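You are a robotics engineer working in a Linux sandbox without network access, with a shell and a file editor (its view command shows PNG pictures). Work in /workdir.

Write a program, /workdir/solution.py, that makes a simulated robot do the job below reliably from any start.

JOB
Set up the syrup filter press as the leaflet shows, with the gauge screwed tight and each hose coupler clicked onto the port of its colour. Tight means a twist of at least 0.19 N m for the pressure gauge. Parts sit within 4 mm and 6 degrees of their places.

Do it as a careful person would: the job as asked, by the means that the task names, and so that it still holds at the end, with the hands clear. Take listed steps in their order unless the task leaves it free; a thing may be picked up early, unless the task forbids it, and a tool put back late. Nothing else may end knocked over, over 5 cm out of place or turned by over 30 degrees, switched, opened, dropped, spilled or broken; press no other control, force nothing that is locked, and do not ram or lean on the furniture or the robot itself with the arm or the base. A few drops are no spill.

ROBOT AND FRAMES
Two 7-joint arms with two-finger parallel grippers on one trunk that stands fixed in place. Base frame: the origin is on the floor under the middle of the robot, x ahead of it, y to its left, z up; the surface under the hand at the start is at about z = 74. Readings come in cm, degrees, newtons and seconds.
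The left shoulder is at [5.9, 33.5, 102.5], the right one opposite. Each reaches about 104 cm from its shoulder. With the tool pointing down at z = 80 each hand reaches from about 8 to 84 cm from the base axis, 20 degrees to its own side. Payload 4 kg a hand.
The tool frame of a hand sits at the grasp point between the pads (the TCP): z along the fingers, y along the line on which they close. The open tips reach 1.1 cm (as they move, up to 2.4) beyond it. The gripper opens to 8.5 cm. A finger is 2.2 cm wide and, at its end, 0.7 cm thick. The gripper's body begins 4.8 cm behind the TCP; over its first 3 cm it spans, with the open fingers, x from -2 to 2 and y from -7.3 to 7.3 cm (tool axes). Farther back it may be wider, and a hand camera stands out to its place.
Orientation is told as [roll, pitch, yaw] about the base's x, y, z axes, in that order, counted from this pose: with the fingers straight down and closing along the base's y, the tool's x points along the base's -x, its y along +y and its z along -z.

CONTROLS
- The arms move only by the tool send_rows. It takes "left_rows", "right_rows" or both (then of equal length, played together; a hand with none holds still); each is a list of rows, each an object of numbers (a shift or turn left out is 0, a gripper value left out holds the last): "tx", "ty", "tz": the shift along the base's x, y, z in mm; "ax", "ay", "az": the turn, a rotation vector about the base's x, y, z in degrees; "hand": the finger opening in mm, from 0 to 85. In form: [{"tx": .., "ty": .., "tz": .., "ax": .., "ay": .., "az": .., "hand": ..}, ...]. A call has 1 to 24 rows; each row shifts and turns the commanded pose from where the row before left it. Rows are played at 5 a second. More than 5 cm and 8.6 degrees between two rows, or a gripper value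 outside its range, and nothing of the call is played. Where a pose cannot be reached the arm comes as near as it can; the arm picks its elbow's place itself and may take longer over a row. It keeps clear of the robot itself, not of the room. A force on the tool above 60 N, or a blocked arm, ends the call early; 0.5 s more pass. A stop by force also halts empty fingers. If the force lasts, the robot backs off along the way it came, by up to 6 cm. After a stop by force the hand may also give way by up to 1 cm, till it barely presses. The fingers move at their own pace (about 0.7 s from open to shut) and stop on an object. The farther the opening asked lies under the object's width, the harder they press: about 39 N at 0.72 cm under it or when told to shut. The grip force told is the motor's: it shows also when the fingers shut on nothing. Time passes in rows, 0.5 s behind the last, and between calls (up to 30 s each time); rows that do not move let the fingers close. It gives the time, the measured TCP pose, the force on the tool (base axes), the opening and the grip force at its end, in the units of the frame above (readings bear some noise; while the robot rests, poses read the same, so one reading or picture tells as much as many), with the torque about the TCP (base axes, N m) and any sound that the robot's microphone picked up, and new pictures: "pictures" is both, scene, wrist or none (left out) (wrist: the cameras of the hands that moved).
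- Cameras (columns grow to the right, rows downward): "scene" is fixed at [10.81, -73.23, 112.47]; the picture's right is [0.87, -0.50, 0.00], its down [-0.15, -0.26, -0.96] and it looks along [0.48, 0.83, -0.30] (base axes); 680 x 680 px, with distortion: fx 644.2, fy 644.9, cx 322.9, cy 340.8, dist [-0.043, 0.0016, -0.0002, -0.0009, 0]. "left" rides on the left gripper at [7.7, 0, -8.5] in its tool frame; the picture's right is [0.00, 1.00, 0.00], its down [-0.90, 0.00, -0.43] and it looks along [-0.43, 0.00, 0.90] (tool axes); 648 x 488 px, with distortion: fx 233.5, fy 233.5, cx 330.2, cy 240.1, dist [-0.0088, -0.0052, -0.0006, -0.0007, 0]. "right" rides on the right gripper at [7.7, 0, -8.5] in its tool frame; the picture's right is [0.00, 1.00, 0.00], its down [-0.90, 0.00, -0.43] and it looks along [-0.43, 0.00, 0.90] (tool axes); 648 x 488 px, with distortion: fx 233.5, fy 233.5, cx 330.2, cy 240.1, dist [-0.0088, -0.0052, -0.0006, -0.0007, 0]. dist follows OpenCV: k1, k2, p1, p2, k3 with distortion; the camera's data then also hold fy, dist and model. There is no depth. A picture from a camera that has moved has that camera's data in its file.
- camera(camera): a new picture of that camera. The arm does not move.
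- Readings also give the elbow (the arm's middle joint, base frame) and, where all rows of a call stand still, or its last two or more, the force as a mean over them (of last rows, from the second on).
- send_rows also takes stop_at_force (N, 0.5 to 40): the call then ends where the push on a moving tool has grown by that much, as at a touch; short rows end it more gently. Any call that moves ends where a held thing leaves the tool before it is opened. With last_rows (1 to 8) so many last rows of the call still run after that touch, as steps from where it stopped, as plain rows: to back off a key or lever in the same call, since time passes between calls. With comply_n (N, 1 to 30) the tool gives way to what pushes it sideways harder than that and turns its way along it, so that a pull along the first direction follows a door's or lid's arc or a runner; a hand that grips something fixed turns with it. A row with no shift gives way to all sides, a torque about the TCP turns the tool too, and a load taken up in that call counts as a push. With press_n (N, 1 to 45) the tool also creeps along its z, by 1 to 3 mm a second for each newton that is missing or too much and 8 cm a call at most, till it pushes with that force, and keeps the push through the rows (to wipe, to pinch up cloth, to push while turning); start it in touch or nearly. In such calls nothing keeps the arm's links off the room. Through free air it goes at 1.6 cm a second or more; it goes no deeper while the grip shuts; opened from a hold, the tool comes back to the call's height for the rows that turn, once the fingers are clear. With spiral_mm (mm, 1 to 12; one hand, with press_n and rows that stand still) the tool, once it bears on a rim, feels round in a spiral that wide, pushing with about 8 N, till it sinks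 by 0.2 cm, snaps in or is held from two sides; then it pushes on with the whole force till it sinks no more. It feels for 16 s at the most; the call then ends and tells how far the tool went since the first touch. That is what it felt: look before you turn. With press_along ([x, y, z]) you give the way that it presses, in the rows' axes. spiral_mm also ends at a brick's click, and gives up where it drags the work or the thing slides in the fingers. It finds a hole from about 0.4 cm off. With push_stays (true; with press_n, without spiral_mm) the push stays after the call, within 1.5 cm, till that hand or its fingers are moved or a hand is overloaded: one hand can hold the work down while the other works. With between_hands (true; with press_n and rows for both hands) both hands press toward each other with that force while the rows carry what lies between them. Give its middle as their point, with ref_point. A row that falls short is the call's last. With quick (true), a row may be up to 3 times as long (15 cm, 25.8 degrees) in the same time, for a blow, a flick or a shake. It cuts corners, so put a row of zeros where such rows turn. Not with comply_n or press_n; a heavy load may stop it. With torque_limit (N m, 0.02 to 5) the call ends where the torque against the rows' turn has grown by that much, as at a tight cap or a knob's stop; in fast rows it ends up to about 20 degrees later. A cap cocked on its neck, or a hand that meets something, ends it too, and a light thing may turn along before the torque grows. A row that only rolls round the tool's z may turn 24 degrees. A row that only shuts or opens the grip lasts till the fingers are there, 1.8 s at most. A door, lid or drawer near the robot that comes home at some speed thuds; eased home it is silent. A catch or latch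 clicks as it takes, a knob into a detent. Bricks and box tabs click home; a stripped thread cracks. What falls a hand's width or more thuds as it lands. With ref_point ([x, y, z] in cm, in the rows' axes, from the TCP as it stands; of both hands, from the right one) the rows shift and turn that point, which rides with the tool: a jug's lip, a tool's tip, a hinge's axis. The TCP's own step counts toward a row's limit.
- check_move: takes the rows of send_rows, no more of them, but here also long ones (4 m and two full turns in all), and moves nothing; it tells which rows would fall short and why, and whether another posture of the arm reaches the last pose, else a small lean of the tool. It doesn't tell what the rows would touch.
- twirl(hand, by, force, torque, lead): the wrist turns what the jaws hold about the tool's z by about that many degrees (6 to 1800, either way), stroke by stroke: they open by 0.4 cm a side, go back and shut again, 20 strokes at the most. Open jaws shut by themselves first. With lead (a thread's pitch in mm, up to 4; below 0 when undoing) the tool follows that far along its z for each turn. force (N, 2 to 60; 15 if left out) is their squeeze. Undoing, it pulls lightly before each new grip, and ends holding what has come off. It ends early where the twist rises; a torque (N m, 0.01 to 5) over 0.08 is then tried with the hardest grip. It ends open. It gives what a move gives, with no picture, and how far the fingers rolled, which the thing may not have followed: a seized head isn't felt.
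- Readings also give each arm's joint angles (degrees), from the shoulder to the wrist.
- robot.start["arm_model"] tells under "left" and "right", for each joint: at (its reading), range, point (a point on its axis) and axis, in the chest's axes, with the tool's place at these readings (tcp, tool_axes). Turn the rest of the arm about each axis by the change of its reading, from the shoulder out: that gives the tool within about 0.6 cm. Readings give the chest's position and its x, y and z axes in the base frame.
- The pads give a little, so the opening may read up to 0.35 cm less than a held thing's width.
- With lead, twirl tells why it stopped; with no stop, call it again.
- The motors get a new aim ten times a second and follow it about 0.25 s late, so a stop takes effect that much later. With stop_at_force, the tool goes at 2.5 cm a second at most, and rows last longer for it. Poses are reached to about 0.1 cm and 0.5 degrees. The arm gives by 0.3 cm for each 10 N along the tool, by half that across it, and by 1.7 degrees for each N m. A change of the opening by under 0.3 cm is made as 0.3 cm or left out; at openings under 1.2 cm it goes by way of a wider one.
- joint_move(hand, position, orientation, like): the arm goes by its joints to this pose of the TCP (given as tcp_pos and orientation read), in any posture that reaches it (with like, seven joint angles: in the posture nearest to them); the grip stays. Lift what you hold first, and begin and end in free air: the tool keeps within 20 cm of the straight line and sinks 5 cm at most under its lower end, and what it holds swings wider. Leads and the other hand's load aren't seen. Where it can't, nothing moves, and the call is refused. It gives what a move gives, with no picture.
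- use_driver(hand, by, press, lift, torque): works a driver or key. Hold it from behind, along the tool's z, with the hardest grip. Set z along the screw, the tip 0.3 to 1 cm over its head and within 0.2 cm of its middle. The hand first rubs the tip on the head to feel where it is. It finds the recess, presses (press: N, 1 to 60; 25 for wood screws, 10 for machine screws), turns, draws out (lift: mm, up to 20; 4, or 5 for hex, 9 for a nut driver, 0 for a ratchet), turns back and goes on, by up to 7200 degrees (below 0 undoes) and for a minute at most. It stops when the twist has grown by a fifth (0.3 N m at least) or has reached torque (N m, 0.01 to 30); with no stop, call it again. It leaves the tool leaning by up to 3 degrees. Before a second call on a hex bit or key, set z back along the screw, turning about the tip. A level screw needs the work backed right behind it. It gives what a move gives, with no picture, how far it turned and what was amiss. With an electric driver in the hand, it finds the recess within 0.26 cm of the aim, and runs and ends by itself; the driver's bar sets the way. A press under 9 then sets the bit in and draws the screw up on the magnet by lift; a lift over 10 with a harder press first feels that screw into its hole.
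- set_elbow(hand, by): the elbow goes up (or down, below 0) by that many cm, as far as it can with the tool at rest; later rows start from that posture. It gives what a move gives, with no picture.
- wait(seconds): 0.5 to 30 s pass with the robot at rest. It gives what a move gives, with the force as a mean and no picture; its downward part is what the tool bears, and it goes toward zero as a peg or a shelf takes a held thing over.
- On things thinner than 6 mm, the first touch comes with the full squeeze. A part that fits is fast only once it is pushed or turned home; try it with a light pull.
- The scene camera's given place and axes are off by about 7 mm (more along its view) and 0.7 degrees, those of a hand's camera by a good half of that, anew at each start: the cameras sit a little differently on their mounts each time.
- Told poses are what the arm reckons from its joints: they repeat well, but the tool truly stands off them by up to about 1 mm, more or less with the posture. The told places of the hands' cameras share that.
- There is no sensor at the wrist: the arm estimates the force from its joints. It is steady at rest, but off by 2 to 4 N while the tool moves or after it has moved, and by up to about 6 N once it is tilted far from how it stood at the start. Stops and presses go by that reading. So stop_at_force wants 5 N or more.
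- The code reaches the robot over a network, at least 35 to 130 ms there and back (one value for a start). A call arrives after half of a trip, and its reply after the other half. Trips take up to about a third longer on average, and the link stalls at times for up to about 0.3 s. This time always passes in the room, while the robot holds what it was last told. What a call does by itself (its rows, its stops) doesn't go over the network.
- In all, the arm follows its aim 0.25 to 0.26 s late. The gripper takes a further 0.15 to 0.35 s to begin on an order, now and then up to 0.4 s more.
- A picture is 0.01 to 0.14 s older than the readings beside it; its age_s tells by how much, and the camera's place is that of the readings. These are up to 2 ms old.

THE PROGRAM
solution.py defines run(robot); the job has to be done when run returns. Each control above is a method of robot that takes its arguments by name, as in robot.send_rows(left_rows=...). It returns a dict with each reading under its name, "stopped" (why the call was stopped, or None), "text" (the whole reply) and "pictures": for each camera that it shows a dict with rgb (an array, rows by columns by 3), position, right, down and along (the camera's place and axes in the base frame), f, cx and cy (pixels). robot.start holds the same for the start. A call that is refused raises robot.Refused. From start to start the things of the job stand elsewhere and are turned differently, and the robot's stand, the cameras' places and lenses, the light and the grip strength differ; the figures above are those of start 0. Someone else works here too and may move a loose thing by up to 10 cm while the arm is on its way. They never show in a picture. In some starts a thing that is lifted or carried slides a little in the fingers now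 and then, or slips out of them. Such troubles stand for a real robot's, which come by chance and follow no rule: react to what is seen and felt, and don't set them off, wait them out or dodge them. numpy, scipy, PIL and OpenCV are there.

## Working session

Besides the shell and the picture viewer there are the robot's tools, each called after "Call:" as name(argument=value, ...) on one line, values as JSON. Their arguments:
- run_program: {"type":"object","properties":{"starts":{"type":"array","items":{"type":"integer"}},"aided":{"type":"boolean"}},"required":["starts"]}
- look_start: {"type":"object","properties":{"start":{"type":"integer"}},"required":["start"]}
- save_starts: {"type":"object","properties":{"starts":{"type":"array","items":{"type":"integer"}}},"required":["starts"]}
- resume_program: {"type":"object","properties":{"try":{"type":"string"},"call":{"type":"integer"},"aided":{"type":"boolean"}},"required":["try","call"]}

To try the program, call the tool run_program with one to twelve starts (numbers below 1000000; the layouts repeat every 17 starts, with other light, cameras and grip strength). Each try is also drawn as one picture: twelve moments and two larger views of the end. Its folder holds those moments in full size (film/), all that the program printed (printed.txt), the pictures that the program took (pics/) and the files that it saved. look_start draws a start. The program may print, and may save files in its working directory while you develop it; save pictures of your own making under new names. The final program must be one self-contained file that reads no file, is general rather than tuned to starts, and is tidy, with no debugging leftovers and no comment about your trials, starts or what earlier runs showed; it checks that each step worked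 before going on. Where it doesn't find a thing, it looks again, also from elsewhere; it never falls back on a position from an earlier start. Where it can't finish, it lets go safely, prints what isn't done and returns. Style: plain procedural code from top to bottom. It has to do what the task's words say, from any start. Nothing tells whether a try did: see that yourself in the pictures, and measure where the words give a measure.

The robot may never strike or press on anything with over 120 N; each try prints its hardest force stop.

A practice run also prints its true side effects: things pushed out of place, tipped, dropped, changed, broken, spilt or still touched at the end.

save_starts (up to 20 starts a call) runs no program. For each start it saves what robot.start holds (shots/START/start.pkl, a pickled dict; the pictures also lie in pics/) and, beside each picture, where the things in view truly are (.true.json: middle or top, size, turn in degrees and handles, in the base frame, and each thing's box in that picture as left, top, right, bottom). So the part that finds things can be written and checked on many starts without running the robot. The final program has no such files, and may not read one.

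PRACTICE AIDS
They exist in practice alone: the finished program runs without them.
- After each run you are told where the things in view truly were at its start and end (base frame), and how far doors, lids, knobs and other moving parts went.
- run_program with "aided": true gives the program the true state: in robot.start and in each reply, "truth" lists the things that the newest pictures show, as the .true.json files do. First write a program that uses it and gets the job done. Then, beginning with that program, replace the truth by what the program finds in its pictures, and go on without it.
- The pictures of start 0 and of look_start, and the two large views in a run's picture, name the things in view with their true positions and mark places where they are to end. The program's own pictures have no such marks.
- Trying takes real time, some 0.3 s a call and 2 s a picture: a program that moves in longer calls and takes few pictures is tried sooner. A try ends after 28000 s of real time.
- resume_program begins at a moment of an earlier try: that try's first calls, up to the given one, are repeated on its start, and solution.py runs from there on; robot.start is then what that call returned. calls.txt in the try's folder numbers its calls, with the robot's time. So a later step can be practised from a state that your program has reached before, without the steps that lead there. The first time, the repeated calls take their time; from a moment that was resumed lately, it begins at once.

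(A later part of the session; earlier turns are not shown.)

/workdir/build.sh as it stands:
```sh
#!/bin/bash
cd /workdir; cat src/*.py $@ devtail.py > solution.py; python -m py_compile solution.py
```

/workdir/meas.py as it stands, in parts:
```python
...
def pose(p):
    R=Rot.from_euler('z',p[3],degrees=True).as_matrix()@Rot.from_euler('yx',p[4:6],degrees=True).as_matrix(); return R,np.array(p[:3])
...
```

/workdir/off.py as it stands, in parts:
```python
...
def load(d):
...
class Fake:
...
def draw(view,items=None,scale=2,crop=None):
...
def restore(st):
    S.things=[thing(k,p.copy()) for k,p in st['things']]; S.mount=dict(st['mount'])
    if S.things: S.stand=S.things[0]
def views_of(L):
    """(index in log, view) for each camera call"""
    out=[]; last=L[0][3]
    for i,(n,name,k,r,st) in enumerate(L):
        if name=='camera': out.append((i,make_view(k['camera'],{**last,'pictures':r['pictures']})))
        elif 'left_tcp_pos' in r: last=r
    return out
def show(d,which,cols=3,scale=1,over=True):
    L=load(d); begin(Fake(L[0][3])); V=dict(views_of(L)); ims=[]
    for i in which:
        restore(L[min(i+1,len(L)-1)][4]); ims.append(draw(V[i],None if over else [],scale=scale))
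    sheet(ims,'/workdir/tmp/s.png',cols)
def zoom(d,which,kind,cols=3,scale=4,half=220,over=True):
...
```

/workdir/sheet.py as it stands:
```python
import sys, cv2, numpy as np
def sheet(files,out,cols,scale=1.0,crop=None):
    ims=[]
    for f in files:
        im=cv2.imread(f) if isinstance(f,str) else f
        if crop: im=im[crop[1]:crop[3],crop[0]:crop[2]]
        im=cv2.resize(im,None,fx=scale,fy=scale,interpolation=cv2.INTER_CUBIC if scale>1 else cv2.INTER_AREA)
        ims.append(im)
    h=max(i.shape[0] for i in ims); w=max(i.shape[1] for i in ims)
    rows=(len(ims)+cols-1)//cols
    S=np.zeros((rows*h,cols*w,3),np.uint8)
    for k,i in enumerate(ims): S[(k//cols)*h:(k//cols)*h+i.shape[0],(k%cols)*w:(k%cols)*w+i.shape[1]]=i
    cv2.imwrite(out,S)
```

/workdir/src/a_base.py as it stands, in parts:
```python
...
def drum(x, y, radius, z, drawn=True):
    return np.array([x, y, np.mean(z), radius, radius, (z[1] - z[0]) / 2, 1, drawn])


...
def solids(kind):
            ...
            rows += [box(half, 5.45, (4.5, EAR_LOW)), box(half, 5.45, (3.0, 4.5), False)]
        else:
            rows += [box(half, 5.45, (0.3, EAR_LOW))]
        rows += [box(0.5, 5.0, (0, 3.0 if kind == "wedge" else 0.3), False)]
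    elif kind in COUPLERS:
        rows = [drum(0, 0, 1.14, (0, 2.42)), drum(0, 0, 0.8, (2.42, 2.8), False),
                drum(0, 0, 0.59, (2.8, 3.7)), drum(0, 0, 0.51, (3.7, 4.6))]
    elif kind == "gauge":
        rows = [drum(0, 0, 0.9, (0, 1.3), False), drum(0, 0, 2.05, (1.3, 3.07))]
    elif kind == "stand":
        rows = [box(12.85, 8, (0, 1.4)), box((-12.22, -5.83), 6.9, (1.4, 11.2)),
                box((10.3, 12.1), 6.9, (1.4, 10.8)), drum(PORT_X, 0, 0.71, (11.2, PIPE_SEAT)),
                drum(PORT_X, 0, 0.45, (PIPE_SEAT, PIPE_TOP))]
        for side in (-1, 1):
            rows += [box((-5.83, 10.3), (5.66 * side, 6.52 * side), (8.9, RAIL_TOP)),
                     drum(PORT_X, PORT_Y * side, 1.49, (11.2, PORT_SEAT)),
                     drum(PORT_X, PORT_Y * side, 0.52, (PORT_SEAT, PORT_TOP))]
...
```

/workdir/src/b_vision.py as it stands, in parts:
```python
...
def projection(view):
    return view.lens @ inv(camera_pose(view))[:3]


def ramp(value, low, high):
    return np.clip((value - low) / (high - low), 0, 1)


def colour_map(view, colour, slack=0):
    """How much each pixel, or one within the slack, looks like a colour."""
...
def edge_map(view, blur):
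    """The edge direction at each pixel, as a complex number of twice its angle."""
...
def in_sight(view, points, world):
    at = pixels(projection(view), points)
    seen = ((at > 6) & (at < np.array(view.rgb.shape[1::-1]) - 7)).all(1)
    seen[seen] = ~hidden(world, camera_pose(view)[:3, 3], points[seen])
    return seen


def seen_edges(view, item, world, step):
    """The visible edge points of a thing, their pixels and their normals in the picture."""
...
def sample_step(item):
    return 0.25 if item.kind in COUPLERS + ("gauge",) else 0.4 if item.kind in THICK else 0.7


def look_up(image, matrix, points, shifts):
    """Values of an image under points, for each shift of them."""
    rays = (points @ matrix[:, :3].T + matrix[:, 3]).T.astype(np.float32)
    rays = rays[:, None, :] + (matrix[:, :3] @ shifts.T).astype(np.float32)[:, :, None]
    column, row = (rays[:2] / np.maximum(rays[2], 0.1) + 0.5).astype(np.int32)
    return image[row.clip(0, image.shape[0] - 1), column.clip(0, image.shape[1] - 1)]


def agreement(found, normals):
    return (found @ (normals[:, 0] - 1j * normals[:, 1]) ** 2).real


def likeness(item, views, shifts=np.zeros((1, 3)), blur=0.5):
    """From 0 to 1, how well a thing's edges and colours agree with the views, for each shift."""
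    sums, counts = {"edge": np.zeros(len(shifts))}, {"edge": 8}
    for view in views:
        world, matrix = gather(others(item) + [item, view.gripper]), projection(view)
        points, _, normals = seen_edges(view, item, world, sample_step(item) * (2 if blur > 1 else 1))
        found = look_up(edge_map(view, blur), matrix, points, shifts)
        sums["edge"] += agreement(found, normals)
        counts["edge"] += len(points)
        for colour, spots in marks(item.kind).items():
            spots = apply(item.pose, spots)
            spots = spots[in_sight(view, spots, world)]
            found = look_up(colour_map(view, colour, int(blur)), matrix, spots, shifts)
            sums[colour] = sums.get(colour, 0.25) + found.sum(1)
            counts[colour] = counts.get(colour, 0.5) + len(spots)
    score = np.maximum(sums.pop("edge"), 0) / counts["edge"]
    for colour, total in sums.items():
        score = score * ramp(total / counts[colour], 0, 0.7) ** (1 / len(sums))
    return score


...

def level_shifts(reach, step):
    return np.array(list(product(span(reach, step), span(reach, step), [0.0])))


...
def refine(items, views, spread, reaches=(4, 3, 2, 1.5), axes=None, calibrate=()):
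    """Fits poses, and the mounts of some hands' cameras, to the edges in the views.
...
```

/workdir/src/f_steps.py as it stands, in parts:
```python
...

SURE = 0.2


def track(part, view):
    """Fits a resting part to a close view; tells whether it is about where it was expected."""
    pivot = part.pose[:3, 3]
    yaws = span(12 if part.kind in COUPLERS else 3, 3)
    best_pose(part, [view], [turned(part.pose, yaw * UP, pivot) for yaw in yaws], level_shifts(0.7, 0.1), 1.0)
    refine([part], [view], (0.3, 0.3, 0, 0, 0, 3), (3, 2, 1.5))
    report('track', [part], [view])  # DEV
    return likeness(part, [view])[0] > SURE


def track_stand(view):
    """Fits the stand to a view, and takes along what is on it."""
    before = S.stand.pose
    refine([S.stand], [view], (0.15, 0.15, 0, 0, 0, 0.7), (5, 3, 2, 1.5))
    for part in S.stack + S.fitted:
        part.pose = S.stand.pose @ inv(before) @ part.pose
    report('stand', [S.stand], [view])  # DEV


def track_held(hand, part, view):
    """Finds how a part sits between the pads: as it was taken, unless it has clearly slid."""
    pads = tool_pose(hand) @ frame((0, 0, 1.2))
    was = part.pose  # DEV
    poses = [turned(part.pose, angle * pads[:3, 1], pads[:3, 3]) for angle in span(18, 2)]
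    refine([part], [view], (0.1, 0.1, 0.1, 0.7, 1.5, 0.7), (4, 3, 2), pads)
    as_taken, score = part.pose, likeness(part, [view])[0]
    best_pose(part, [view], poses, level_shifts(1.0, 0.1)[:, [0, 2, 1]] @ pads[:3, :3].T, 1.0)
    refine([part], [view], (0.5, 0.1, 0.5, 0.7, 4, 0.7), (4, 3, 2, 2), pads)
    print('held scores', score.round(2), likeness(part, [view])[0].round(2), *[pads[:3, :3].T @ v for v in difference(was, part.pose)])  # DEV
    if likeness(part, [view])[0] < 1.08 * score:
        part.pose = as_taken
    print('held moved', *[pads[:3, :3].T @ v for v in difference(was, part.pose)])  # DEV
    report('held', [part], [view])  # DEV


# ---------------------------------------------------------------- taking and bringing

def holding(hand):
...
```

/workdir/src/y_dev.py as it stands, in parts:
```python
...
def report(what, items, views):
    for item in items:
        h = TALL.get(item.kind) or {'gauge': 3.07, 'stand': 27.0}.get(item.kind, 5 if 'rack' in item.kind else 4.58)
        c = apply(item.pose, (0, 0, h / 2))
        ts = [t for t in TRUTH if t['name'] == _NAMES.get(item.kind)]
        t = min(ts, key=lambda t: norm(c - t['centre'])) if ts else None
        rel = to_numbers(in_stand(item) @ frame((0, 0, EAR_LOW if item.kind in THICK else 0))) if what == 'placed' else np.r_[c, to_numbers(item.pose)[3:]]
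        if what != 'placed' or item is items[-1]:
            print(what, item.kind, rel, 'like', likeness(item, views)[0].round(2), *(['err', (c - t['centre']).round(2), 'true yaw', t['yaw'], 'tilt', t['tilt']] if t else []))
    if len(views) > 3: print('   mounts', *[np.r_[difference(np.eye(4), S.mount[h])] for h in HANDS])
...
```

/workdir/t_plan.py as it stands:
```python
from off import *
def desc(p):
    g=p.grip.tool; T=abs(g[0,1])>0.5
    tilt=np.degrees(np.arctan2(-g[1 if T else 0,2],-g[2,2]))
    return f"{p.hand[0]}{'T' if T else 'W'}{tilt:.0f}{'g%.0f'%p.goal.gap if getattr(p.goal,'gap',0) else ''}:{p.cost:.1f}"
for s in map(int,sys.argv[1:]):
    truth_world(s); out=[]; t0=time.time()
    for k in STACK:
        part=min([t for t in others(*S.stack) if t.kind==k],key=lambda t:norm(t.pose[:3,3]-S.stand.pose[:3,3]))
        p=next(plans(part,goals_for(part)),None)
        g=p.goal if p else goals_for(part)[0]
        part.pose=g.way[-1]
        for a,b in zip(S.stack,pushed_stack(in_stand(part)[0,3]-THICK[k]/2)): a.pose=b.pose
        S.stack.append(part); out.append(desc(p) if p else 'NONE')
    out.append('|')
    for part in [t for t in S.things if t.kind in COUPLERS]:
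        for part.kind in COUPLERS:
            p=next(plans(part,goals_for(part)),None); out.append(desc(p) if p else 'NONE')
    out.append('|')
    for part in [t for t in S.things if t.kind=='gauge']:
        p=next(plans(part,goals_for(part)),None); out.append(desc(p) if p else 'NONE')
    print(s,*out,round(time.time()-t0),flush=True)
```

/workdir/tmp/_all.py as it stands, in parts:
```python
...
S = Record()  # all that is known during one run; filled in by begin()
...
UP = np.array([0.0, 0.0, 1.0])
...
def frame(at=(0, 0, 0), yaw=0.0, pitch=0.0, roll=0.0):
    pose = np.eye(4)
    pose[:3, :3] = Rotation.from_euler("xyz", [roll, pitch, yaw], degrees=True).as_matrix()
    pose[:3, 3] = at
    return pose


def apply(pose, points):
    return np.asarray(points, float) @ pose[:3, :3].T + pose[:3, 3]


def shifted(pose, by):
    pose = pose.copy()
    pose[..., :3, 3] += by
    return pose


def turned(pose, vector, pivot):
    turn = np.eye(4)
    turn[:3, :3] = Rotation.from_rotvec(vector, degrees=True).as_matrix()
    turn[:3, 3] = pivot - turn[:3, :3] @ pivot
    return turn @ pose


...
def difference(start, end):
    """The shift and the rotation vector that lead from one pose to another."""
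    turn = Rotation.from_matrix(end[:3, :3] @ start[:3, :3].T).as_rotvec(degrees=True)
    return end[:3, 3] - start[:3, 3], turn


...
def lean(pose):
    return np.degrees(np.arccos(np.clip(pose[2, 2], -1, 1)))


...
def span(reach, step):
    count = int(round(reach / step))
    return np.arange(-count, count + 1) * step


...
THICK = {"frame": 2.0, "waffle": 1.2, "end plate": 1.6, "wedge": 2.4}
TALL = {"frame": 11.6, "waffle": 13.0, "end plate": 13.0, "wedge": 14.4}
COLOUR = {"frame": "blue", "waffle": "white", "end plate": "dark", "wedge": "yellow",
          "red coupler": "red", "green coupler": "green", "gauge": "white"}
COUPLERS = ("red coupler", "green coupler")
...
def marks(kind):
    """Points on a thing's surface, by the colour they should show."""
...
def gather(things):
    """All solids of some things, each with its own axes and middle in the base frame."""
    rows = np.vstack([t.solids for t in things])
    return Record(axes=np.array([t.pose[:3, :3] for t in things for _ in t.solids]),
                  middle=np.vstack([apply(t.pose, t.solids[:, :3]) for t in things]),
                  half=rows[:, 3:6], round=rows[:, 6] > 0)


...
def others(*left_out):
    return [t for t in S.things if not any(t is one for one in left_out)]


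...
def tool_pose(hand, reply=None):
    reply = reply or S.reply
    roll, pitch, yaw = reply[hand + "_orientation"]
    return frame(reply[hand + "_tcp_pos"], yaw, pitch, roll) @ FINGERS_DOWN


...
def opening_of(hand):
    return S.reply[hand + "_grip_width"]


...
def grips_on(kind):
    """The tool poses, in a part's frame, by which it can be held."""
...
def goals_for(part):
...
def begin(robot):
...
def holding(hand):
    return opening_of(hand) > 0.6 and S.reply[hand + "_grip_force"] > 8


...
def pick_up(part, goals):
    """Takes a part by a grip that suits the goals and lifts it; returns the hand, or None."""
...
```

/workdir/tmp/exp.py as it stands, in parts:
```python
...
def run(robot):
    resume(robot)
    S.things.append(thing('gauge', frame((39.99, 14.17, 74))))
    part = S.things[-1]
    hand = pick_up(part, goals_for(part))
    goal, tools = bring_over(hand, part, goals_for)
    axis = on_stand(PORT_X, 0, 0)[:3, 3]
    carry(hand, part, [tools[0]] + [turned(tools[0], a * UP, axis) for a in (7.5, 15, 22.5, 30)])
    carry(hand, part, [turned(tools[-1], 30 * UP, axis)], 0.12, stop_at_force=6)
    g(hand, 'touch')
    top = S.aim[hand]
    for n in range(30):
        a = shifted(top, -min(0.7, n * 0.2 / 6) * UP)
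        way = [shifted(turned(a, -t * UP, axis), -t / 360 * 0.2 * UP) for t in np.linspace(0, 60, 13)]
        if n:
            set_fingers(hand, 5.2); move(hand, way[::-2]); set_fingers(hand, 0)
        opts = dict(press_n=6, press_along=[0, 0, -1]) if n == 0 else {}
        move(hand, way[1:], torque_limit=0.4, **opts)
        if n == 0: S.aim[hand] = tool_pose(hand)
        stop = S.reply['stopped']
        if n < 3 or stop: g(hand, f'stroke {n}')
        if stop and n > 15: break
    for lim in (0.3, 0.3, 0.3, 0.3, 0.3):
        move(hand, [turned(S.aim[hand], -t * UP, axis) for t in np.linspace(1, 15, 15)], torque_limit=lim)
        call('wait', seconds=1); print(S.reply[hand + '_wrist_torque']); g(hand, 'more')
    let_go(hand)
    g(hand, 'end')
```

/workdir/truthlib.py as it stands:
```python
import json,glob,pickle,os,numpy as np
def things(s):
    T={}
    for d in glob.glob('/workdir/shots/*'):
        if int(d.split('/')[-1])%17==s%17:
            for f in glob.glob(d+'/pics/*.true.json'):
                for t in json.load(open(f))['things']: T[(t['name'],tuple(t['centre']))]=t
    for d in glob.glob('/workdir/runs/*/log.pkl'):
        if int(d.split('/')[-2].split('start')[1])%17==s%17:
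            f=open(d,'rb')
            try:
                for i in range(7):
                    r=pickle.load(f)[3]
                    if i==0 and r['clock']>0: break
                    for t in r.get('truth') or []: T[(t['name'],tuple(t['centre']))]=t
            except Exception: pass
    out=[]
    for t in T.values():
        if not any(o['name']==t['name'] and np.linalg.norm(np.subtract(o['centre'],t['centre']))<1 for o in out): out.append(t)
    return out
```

View /workdir/start0/pics/000_scene.png

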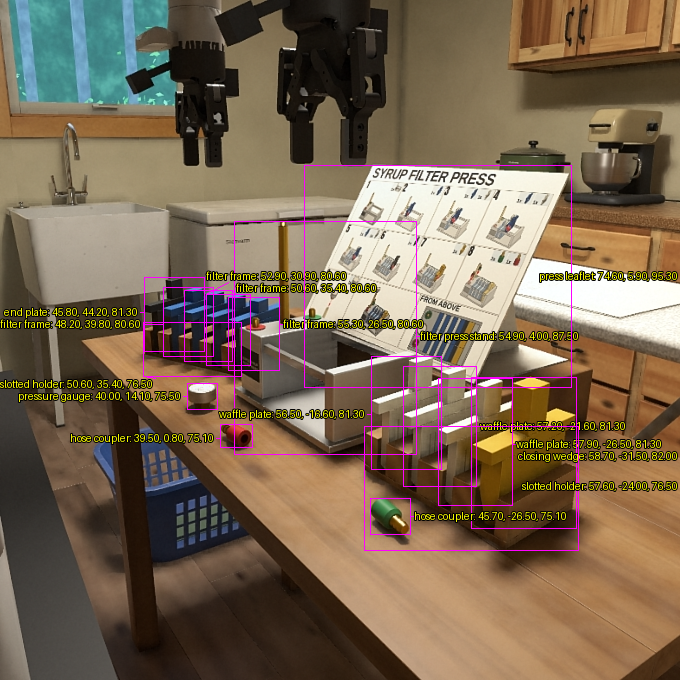

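```bash
cd /workdir && python - <<'E'
import re
p='src/a_base.py'; s=open(p).read()
s=s.replace("rows = [drum(0, 0, 0.9, (0, 1.3), False), drum(0, 0, 2.05, (1.3, 3.07))]","rows = [drum(0, 0, 0.9, (0, 1.2), False), drum(0, 0, 2.1, (1.2, 2.9)), drum(0, 0, 1.95, (2.9, 3.07))]")
open(p,'w').write(s)
E
cat > tmp/t1.py <<'E'
from off import *
for d in ('010_start0','009_start0','004_start0','003_start0'):
    try: L=load(d)
    except Exception as e: print(d,e); continue
    print(d,[(i,v.hand) for i,v in (begin(Fake(L[0][3])),views_of(L))[1]])
E
PYTHONPATH=. python tmp/t1.py; head -c 5000 runs/010_start0/printed.txt | cut -c1-220
```

```text
PLAN gauge lW10:0.8
   #2 395.1 send_ r  [31.99, -40.03, 109.99] [0.1, -0.1, -120.1] F [-0.2, 0.1, -1.6] T [-0.11, -0.11, 0.06] w 4.02 q [23, -8, 33, 103, 5, 84, 69]
   #4 401.0 send_ l  [40.62, 14.97, 81.87] [-0.2, 9.8, 45.3] F [0.6, 0.2, 1.3] T [-0.14, -0.13, 0.13] w 5.34 q [-8, 41, -43, 111, 25, 43, 88]
   #5 camera left
track gauge [40.07 14.16 75.53 -0.    0.    0.  ] like 0.3 err [0.07 0.06 0.03] true yaw -29.0 tilt 0
   #6 404.3 send_ l {'stop_at_force': 10} [40.13, 14.27, 76.84] [-0.2, 9.8, 44.9] F [-0.3, -0.3, 1.4] T [-0.02, -0.19, 0.21] w 5.34 q [-4, 46, -37, 113, 30, 35, 84]
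   #7 406.1 send_ l  [40.15, 14.27, 76.87] [-0.2, 9.8, 44.9] F [-0.7, -0.1, 1.7] T [-0.01, -0.29, 0.18] w 4.17 q [-4, 46, -38, 113, 30, 35, 84]
   #8 408.2 send_ l  [40.19, 14.24, 82.87] [-0.2, 9.8, 44.9] F [-0.8, -0.6, -1.1] T [-0.04, -0.34, 0.21] w 4.17 q [-8, 40, -44, 111, 24, 44, 87]
   #10 412.6 send_ l  [54.15, 14.38, 105.84] [-0.1, 9.6, 80.3] F [-0.6, -0.5, -1.5] T [-0.21, -0.14, 0.25] w 4.17 q [-6, 33, -40, 68, 12, 83, 70]
   #11 camera left
held scores 0.05 0.11 [-0.14  0.   -0.53] [ -0.02 -19.4   -0.01]
held moved [-0.14  0.   -0.53] [ -0.02 -19.4   -0.01]
held gauge [ 54.09  13.97 104.92  19.34  -3.17  35.44] like 0.11 err [-0.11 -0.13  0.32] true yaw 6.0 tilt 0
stand stand [ 54.95   3.9   87.5    0.    -0.   -84.48] like 0.71 err [ 0.05 -0.1  -0.  ] true yaw -85.0 tilt 0
   #13 414.9 send_ l  [54.04, 14.88, 105.38] [-0.4, 28.9, 80.1] F [-1.9, -0.2, 0.0] T [0.14, -0.24, 0.33] w 4.17 q [-22, 36, -48, 74, -3, 75, 82]
   #14 camera left
held scores 0.58 0.53 [-0.15 -0.02  0.06] [-0.02 -0.59 -0.01]
held moved [-0.1  -0.01  0.02] [ 0.01 -0.25  0.01]
held gauge [ 53.97  14.26 104.58   0.52  -0.23  35.37] like 0.58 err [-0.13 -0.04  0.38] true yaw 5.0 tilt 19
stand stand [ 54.96   3.95  87.5   -0.    -0.   -84.42] like 0.52 err [ 0.06 -0.05 -0.  ] true yaw -85.0 tilt 0
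   #15 417.1 send_ l  [53.74, 14.92, 105.36] [-0.3, 29.4, 110.6] F [-1.8, 0.2, -2.0] T [0.01, -0.27, 0.23] w 4.17 q [-24, 23, -43, 90, -10, 55, 61]
   #16 420.4 send_ l {'stop_at_force': 6} [53.72, 14.83, 103.87] [-0.3, 29.4, 110.5] F [-1.3, 1.2, 2.9] T [-0.06, -0.21, 0.34] w 4.17 q [-24, 24, -42, 92, -10, 53, 61]
   #17 421.9 send_ l {'stop_at_force': 6} [53.69, 14.87, 103.86] [-0.2, 29.3, 110.5] F [-1.3, 1.6, 1.0] T [-0.12, -0.13, 0.23] w 4.17 q [-24, 24, -42, 92, -10, 53, 61] stopped in row 5 (left hand): the force on the tool 
   #18 camera left
touch [([54.9, 4.0, 87.5], -85.0, 0, [74.0, 100.9]), ([54.0, 14.2, 102.7], 35.0, 20, [100.4, 105.0])]
   #19 425.4 send_ l {'torque_limit': 0.4, 'press_n': 6} [54.47, 14.86, 103.86] [-0.5, 29.6, 50.4] F [-0.8, 0.5, 5.5] T [0.13, -0.32, 0.06] w 4.17 q [-14, 48, -50, 56, 6, 95, 102]
   #20 camera left
stroke 0 [([54.9, 4.0, 87.5], -85.0, 0, [74.0, 100.9]), ([54.1, 14.3, 102.7], -25.0, 20, [100.3, 105.0])]
   #21 427.6 send_ l  [54.47, 14.86, 103.85] [-0.4, 29.7, 50.4] F [-1.0, -2.1, 0.9] T [0.08, -0.3, 0.08] w 5.19 q [-14, 48, -50, 56, 6, 96, 102] heard: thud
   #22 431.1 send_ l  [53.59, 14.85, 103.58] [0.0, 29.3, 110.7] F [-0.9, -0.8, 0.7] T [0.38, -0.03, 0.09] w 5.19 q [-24, 24, -42, 93, -10, 53, 61]
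   #23 433.1 send_ l  [53.6, 14.82, 103.57] [0.0, 29.3, 110.6] F [-0.7, -0.6, 0.8] T [0.41, 0.02, 0.08] w 0.0 q [-24, 24, -42, 93, -10, 53, 61]
   #24 436.7 send_ l {'torque_limit': 0.4} [54.29, 14.73, 103.64] [0.0, 29.1, 50.4] F [-0.8, 1.1, 3.0] T [-0.22, -0.25, 0.26] w 0.0 q [-13, 48, -50, 56, 6, 95, 102]
   #25 camera left
stroke 1 [([54.9, 4.0, 87.5], -85.0, 0, [74.0, 100.9]), ([49.4, 9.3, 86.9], -58.0, 174, [85.1, 88.8])]
   #26 438.9 send_ l  [54.3, 14.75, 103.62] [0.0, 29.1, 50.4] F [0.3, -1.2, 1.0] T [0.23, -0.19, -0.09] w 5.15 q [-13, 48, -50, 56, 6, 95, 102]
   #27 442.4 send_ l  [53.63, 14.77, 103.53] [0.1, 29.1, 110.5] F [-0.5, 1.3, 0.0] T [-0.07, -0.03, -0.08] w 5.15 q [-24, 24, -42, 92, -10, 53, 61]
   #28 444.2 send_ l  [53.64, 14.78, 103.54] [0.1, 29.1, 110.5] F [-1.0, 0.9, 0.1] T [0.02, -0.15, 0.05] w 0.0 q [-24, 24, -42, 92, -10, 53, 61]
   #29 449.5 send_ l {'torque_limit': 0.4} [54.27, 14.69, 103.63] [0.1, 29.3, 50.7] F [-0.1, 0.3, 2.4] T [-0.06, -0.12, 0.16] w 0.0 q [-13, 48, -49, 56, 6, 95, 102]
   #30 camera left
stroke 2 [([54.9, 4.0, 87.5], -85.0, 0, [74.0, 100.9]), ([49.4, 9.3, 86.9], -58.0, 174, [85.1, 88.8])]
   #31 451.5 send_ l  [54.28, 14.76, 103.57] [0.1, 29.2, 50.7] F [-0.4, 0.3, 1.1] T [-0.15, -0.09, 0.35] w 5.19 q [-13, 48, -49, 56, 6, 95, 102]
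   #32 454.9 send_ l  [53.61, 14.79, 103.51] [0.0, 29.2, 110.5] F [-0.7, -0.2, 0.0] T [0.11, -0.14, 0.0] w 5.19 q [-24, 24, -43, 92, -10, 53, 61]
   #33 456.9 send_ l  [53.61, 14.8, 103.53] [0.0, 29.2, 110.4] F [-0.8, 0.1, 0.4] T [0.19, -0.18, 0.2] w 0.0 q [-24, 24, -43, 92, -10, 53, 61]
   #34 460.2 send_ l {'torque_limit': 0.4} [54.29, 14.79, 103.6] [0.2, 29.0, 50.8] F [0.2, 1.9, 2.9] T [-0.03, -0.19, 0.31] w 0.0 q [-13, 48, -50, 56Traceback (most recent call last):
  File "/workdir/tmp/t1.py", line 1, in <module>
    from off import *
  File "/workdir/off.py", line 5, in <module>
    exec(compile(src,'/workdir/tmp/_all.py','exec'),globals())
    ~~~~^^^^^^^^^^^^^^^^^^^^^^^^^^^^^^^^^^^^^^^^^^^^^^^^^^^^^^
  File "/workdir/tmp/_all.py", line 12, in <module>
    import cv2
ModuleNotFoundError: No module named 'cv2'
```

```bash
cd /workdir && echo $PYTHONPATH; cat > py <<'E'
#!/bin/bash
cd /workdir; PYTHONPATH=/workdir:$PYTHONPATH exec python "$@"
E
chmod +x py; ./py tmp/t1.py
```

```text
010_start0 [(5, 'left'), (11, 'left'), (14, 'left'), (18, 'left'), (20, 'left'), (25, 'left'), (30, 'left'), (99, 'left'), (102, 'left'), (105, 'left'), (108, 'left'), (111, 'left'), (114, 'left'), (117, 'left')]
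009_start0 [(5, 'left'), (10, 'right'), (13, 'right'), (20, 'right'), (22, 'right'), (24, 'right'), (26, 'right'), (28, 'right'), (30, 'right'), (33, 'right')]
004_start0 [Errno 2] No such file or directory: '/workdir/runs/004_start0/log.pkl'
003_start0 [Errno 2] No such file or directory: '/workdir/runs/003_start0/log.pkl'
```

```bash
cd /workdir && python - <<'E'
p='src/b_vision.py'; s=open(p).read()
a=s.index("def likeness("); b=s.index("def level_shifts(")
s=s[:a]+'''NO_SHIFT = np.zeros((1, 3))


def edge_votes(item, views, shifts=NO_SHIFT, blur=0.5):
    """How many points of a thing's outline lie on like edges, for each shift, and how many are in sight."""
    votes, count = np.zeros(len(shifts)), 0
    for view in views:
        world = gather(others(item) + [item, view.gripper])
        points, _, normals = seen_edges(view, item, world, sample_step(item) * (2 if blur > 1 else 1))
        votes += agreement(look_up(edge_map(view, blur), projection(view), points, shifts), normals)
        count += len(points)
    return votes, count


def evidence(item, views, shifts=NO_SHIFT, blur=0.5):
    """Compares poses of one thing: each edge found counts for a pose, each one missing against it."""
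    votes, count = edge_votes(item, views, shifts, blur)
    return votes - 0.1 * count


def edge_share(item, views, shifts=NO_SHIFT, blur=0.5):
    votes, count = edge_votes(item, views, shifts, blur)
    return np.maximum(votes, 0) / (count + 8)


def colour_share(item, views, shifts=NO_SHIFT, blur=0.5):
    share = np.ones(len(shifts))
    worlds = [gather(others(item) + [item, view.gripper]) for view in views]
    for colour, spots in marks(item.kind).items():
        spots, total, count = apply(item.pose, spots), 0.25, 0.5
        for view, world in zip(views, worlds):
            seen = spots[in_sight(view, spots, world)]
            total += look_up(colour_map(view, colour, int(blur)), projection(view), seen, shifts).sum(1)
            count += len(seen)
        share *= ramp(total / count, 0, 0.7) ** (1 / len(marks(item.kind)))
    return share


def likeness(item, views, shifts=NO_SHIFT, blur=0.5):
    """From 0 to 1, how well a thing's edges and colours agree with the views, for each shift."""
    return edge_share(item, views, shifts, blur) * colour_share(item, views, shifts, blur)


def best_pose(item, views, poses, shifts, blur, measure=likeness):
    """Puts a thing at the best of some poses and shifts."""
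    best = (-np.inf, item.pose)
    for item.pose in poses:
        score = measure(item, views, shifts, blur)
        if score.max() > best[0]:
            best = (score.max(), shifted(item.pose, shifts[score.argmax()]))
    item.pose = best[1]


'''+s[b:]
open(p,'w').write(s)
E
cat > tmp/t1.py <<'E'
from off import *
ims=[]
def test(d,i,kind):
    L=load(d); begin(Fake(L[0][3])); V=dict(views_of(L)); restore(L[i][4]); v=V[i]
    part=min([t for t in S.things if t.kind==kind or kind is None],key=lambda t:norm(apply(t.pose,(0,0,TALL.get(t.kind,2)))-v.gripper.pose[:3,3]))
    pads=v.gripper.pose@frame((0,0,1.2)); was=part.pose
    poses = [turned(part.pose, angle * pads[:3, 1], pads[:3, 3]) for angle in span(24, 3)]
    sh=level_shifts(1.0, 0.1)[:, [0, 2, 1]] @ pads[:3, :3].T
    prof=[]
    for part.pose in poses: prof.append(evidence(part,[v],sh,1.0).max())
    part.pose=was
    refine([part], [v], (0.1, 0.1, 0.1, 0.7, 1.5, 0.7), (4, 3, 2), pads)
    print(d,i,part.kind,'taken',evidence(part,[v])[0].round(1),edge_share(part,[v])[0].round(2),colour_share(part,[v])[0].round(2),*[pads[:3, :3].T @ x for x in difference(was, part.pose)],np.round(prof).astype(int))
    if part.kind not in THICK: ims.append(draw(v,[part],4,(apply(part.pose,(0,0,2)),260)))
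test('010_start0',11,'gauge')
test('009_start0',20,'red coupler')
L=load('008_start0'); begin(Fake(L[0][3]))
for i,v in views_of(L):
    last=[e[3] for e in L[:i] if 'left_tcp_pos' in e[3]][-1]
    if last[v.hand+'_grip_force']>10: test('008_start0',i,None)
sheet(ims,'tmp/s.png',2)
E
./py tmp/t1.py
```

```text
010_start0 11 gauge taken 92.4 0.53 0.1 [ 0.02  0.02 -0.09] [ 0.06 -0.1   0.01] [48 62 51 55 53 63 65 71 77 77 63 54 44 34 26 25 24]
009_start0 20 red coupler taken 46.8 0.47 0.58 [-0.    0.01 -0.02] [-0.01  0.17 -0.01] [25 22 20 21 23 22 28 36 41 38 31 28 27 35 54 56 28]
008_start0 26 frame taken 173.9 0.69 1.0 [ 0.01  0.   -0.02] [-0.1  -0.22 -0.02] [ 26  39  45  43  46  56  76 109 148 113  78  64  65  72  72  57  58]
008_start0 43 waffle taken 80.6 0.65 0.91 [-0.    0.05 -0.  ] [-0.06 -0.05 -0.03] [17 16 12  3  3  9 21 46 68 43 31 24 27 27 31 25 28]
008_start0 61 frame taken 154.6 0.65 1.0 [-0.02  0.08 -0.05] [-0.16 -0.23  0.08] [ 51  39  32  27  48  58  66  91 121  82  50  46  47  57  53  42  44]
008_start0 79 waffle taken 79.6 0.64 0.86 [ 0.01 -0.    0.01] [ 0.05 -0.08  0.05] [17 15 11  4  4  8 27 42 67 45 35 21 22 27 28 26 21]
008_start0 98 frame taken 161.7 0.67 1.0 [-0.03 -0.07 -0.04] [ 0.14 -0.42  0.16] [ 47  39  31  25  57  67  71  95 131  87  60  45  42  53  53  39  43]
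008_start0 116 waffle taken 82.0 0.66 0.85 [-0.02  0.07 -0.  ] [-0.16 -0.13 -0.11] [15 15 13  3  1 10 32 43 67 44 37 20 25 32 35 30 24]
008_start0 136 frame taken 171.6 0.67 1.0 [-0.05 -0.09 -0.  ] [ 0.28 -0.47  0.02] [ 43  57  50  48  44  64  81 101 135  94  59  44  64  65  57  48  32]
008_start0 153 end plate taken 71.9 0.63 0.81 [-0.03 -0.03 -0.06] [ 0.17 -0.15 -0.11] [26 28 35 34 24 43 37 39 60 43 30 22 34 26 27 36 41]
008_start0 172 wedge taken 82.2 0.68 1.0 [-0.09  0.07  0.01] [-0.34 -0.33 -0.19] [33 26 23 28 33 38 51 61 71 63 42 34 28 26 25 23 23]
```

View /workdir/tmp/s.png

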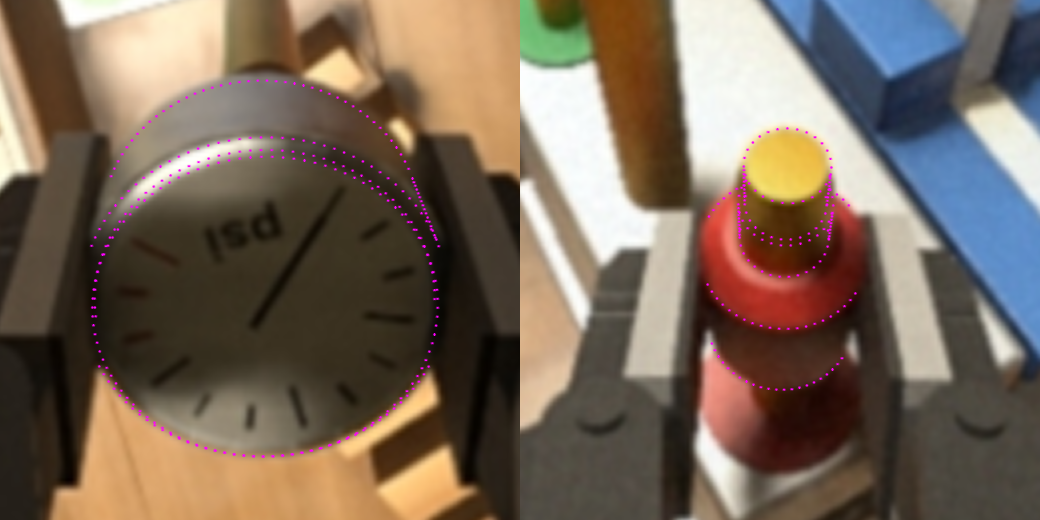

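```bash
cd /workdir && python - <<'E'
p='src/f_steps.py'; s=open(p).read()
a=s.index("def track(part"); b=s.index("def track_stand(")
s=s[:a]+'''def track(part, view):
    """Fits a resting part to a close view; tells whether it is about where it was expected."""
    pivot = part.pose[:3, 3]
    poses = [turned(part.pose, yaw * UP, pivot) for yaw in span(12 if part.kind in COUPLERS else 3, 3)]
    best_pose(part, [view], poses, level_shifts(0.7, 0.1), 1.0, evidence)
    refine([part], [view], (0.3, 0.3, 0, 0, 0, 3), (3, 2, 1.5))
    report('track', [part], [view])  # DEV
    return edge_share(part, [view])[0] > SURE


'''+s[b:]
a=s.index("def track_held("); b=s.index("# ---------------------------------------------------------------- taking")
s=s[:a]+'''def track_held(hand, part, view):
    """Finds how a part sits between the pads: as it was taken, unless it has clearly slid."""
    pads = tool_pose(hand) @ frame((0, 0, 1.2))
    was = part.pose  # DEV
    poses = [turned(part.pose, angle * pads[:3, 1], pads[:3, 3]) for angle in span(18, 2)]
    refine([part], [view], (0.1, 0.1, 0.1, 0.7, 1.5, 0.7), (4, 3, 2), pads)
    if edge_share(part, [view])[0] < 0.4:
        as_taken, score = part.pose, evidence(part, [view])[0]
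        best_pose(part, [view], poses, level_shifts(1.0, 0.1)[:, [0, 2, 1]] @ pads[:3, :3].T, 1.0, evidence)
        refine([part], [view], (0.5, 0.1, 0.5, 0.7, 4, 0.7), (4, 3, 2, 2), pads)
        print('held scores', score.round(2), evidence(part, [view])[0].round(2), *[pads[:3, :3].T @ v for v in difference(was, part.pose)])  # DEV
        if evidence(part, [view])[0] < 1.3 * score:
            part.pose = as_taken
    print('held moved', *[pads[:3, :3].T @ v for v in difference(was, part.pose)])  # DEV
    report('held', [part], [view])  # DEV


'''+s[b:]
s=s.replace("SURE = 0.2","SURE = 0.3")
open(p,'w').write(s)
p='src/y_dev.py'; s=open(p).read()
s=s.replace("'like', likeness(item, views)[0].round(2)","'edge', edge_share(item, views)[0].round(2), 'col', colour_share(item, views)[0].round(2)")
open(p,'w').write(s)
E
(./py t_plan.py 4 7 12 0 1 2 3 5 6 > tmp/a.txt &  ./py t_plan.py 8 9 10 11 13 14 15 16 > tmp/b.txt; wait); cat tmp/a.txt tmp/b.txt
```

```text
4 lT30:1.3 rT20:1.2 lW20:1.5 rT20g2:1.4 lW20:1.4 rT20g2:2.1 lW40:1.3 lW-70:1.4 rT30:1.6 | rW80:1.1 rW60:1.1 rW80:1.0 rW70:1.0 | lW40:0.9 2
7 rT60:1.0 rW40g2:1.4 lT20g2:1.5 rT20g2:1.4 NONE rW50g2:1.4 NONE lW30:1.2 rW50:0.5 | rW90:1.2 lW80:1.5 rW90:1.4 NONE | lW30:0.8 4
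12 lT30:0.9 rT20:1.3 lT20g2:1.5 rT20g2:1.3 NONE rW70:1.2 lW30g2:1.7 lW40:1.8 rW50:0.6 | NONE NONE rW-90:1.3 NONE | lW20:0.8 5
0 lW-10:0.4 rW-0:0.8 lW-0:0.5 rW-0:0.7 lW-0:0.5 rW-0:0.6 lW-0:0.6 lW20:0.5 rW-0:0.2 | rW60:1.1 lW60:1.6 rW60:1.1 rW50:1.1 | lW10:0.8 4
1 lW-10:0.5 rW-0:0.6 lW-0:0.5 rW-0:0.6 lW-0:0.5 rW-0:0.6 lW-0:0.5 lW-0:0.5 rW-0:0.2 | lW-70:1.2 lW-70:1.2 lW-80:1.2 lW-70:1.3 | rW30:0.8 3
2 lW-10:0.5 rW-0:0.7 lW-0:0.5 rW-0:0.7 lW-0:0.5 rW-0:0.6 lW-0:0.5 lW-0:0.5 rW-0:0.2 | rW60:1.1 rW50:1.1 rW70:1.2 lW80:1.4 | rW20:0.8 3
3 lW-10:0.4 rW-0:0.7 lW-0:0.5 rW-0:0.7 lW-0:0.5 rW-0:0.6 lW-0:0.5 lW-0:0.5 rW-0:0.2 | lW-80:1.2 lW-70:2.2 lW-70:1.1 lW-70:1.2 | lW10:0.7 4
5 lW-10:0.5 rW-0:0.7 lW-0:0.5 rW-0:0.6 lW-0:0.5 rW-0:0.6 lW-0:0.6 lW-20:0.5 rW-0:0.2 | lW-70:1.3 lW-70:1.3 NONE NONE | lW10:0.7 4
6 lW-10:0.5 rW-0:0.7 lW-0:0.5 rW-0:0.7 lW-0:0.5 rW-0:0.7 lW-0:0.6 lW-0:0.5 rW-0:0.2 | NONE NONE lW-80:1.3 lW-80:1.2 | lW10:0.7 4
8 lW-10:0.4 rW-0:0.7 lW-0:0.5 rW-0:0.8 lW-0:0.5 rW20:0.7 lW-0:0.5 lW-0:0.4 rW20:0.4 | rW50:1.1 lW-60:1.2 rW80:2.1 lW-80:1.8 | rW30:0.8 3
9 lW-10:0.6 rW-0:0.7 lW-10:0.7 rW-0:0.6 lW-0:0.5 rW-0:0.7 lW-0:0.5 lW-0:0.5 rW-0:0.3 | rW50:1.2 rW50:1.4 rW50:1.2 rW50:1.4 | lW-20:0.9 3
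10 lW-10:0.5 rW-0:0.6 lW-0:0.5 rW-0:0.7 lW-0:0.5 rW-0:0.7 lW-0:0.5 lW-0:0.5 rW-0:0.3 | lW70:2.5 rW-90:1.8 rW-70:2.3 rW-90:1.8 | lW10:0.8 4
11 lW-10:0.5 lW-0:0.9 lW-0:0.5 rW10:0.9 lW-0:0.5 rW-0:0.7 lW-0:0.5 lW-0:0.5 rW-0:0.3 | NONE NONE lW-70:1.2 rW50:1.1 | rW10:0.8 5
13 lW-10:0.5 rW-0:0.6 lW-0:0.5 rW-0:0.7 lW-0:0.5 rW20:0.7 lW-0:0.5 lW-0:0.5 lW20:0.4 | lW-50:1.3 lW-50:1.3 rW-70:2.5 lW80:1.8 | rW10:0.7 4
14 lW-10:0.6 rW-0:0.8 lW-0:0.5 rW-0:0.7 lW-0:0.5 rW-0:0.7 lW-0:0.5 lW-0:0.5 rW-0:0.2 | NONE NONE rW80:2.0 NONE | rW30:0.8 6
15 lW-10:0.5 rW-0:0.6 lW-0:0.5 rW-0:0.7 lW-0:0.5 rW-0:0.7 lW-0:0.5 lW-0:0.5 rW-0:0.3 | rW-70:2.1 rW-90:1.8 rW-70:1.4 rW-70:1.4 | rW10:0.7 3
16 lW30:0.6 lW-0:0.6 lW-0:0.6 lW-0:0.6 lW10:0.6 lW-0:0.6 lW20:0.7 lW30:0.7 lW-0:0.2 | lW-90:1.8 lW80:1.5 NONE NONE | lW-40:0.9 3
```

```bash
cd /workdir && python - <<'E'
p='tmp/exp.py'; s=open(p).read()
s=s.replace("    hand = pick_up(part, goals_for(part))","    grips_on('gauge')[:] = [x for x in grips_on('gauge') if 25 < 180 - lean(x.tool) < 35]\n    hand = pick_up(part, goals_for(part))")
s=s.replace("        if stop and n > 15: break","        if stop and n > 15: break\n        if opening_of(hand) < 1: return")
s=s.replace("for lim in (0.3, 0.3, 0.3, 0.3, 0.3):","for lim in (0.3,) * 8:")
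open(p,'w').write(s)
E
./build.sh tmp/state.py tmp/exp.py
```

```text
(no output)
```

Call:
resume_program(try="008_start0", call=180, aided=true)

```text
start 0: the program ran to its end; ended at 659 s after 130 calls; force stops 0; side effects: none; picture: runs/011_start0/film.png
truly, at the start (base frame, cm): filter press stand middle [54.9, 4.0, 87.5], turned -85.0 degrees; filter frame middle [48.2, 39.8, 80.6], turned -62.0 degrees; waffle plate middle [56.5, -16.6, 81.3], turned -82.0 degrees; filter frame middle [50.6, 35.4, 80.6], turned -62.0 degrees; waffle plate middle [57.2, -21.6, 81.3], turned -82.0 degrees; filter frame middle [52.9, 30.9, 80.6], turned -62.0 degrees; waffle plate middle [57.9, -26.5, 81.3], turned -82.0 degrees; filter frame middle [55.3, 26.5, 80.6], turned -62.0 degrees; end plate middle [45.8, 44.2, 81.3], turned -62.0 degrees; closing wedge middle [58.7, -31.5, 82.0], turned -82.0 degrees; pressure gauge middle [40.0, 14.1, 75.5], turned -29.0 degrees; hose coupler middle [39.5, 0.8, 75.1], turned 104.0 degrees; hose coupler middle [45.7, -26.5, 75.1], turned -92.0 degrees; press leaflet middle [74.6, 5.9, 95.3], turned -87.0 degrees; slotted holder middle [57.6, -24.0, 76.5], turned -82.0 degrees; slotted holder middle [50.6, 35.4, 76.5], turned -62.0 degrees
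truly, at the end (base frame, cm): filter press stand middle [54.9, 4.0, 87.5], turned -85.0 degrees; filter frame middle [55.4, -1.0, 81.8], turned -85.0 degrees; waffle plate middle [54.8, 7.0, 82.5], turned -85.0 degrees; filter frame middle [55.1, 2.2, 81.8], turned -85.0 degrees; waffle plate middle [55.0, 3.8, 82.5], turned -85.0 degrees; filter frame middle [54.8, 5.4, 81.8], turned -85.0 degrees; waffle plate middle [55.3, 0.6, 82.5], turned -85.0 degrees; filter frame middle [54.5, 8.6, 81.8], turned -85.0 degrees; end plate middle [55.6, -2.8, 82.5], turned -85.0 degrees; closing wedge middle [55.8, -4.9, 83.2], turned -85.0 degrees; pressure gauge middle [54.0, 14.2, 101.8], turned 25.0 degrees; hose coupler middle [39.5, 0.8, 75.1], turned 104.0 degrees; hose coupler middle [45.7, -26.5, 75.1], turned -92.0 degrees; press leaflet middle [74.6, 5.9, 95.3], turned -87.0 degrees; slotted holder middle [50.6, 35.4, 76.5], turned -62.0 degrees
```

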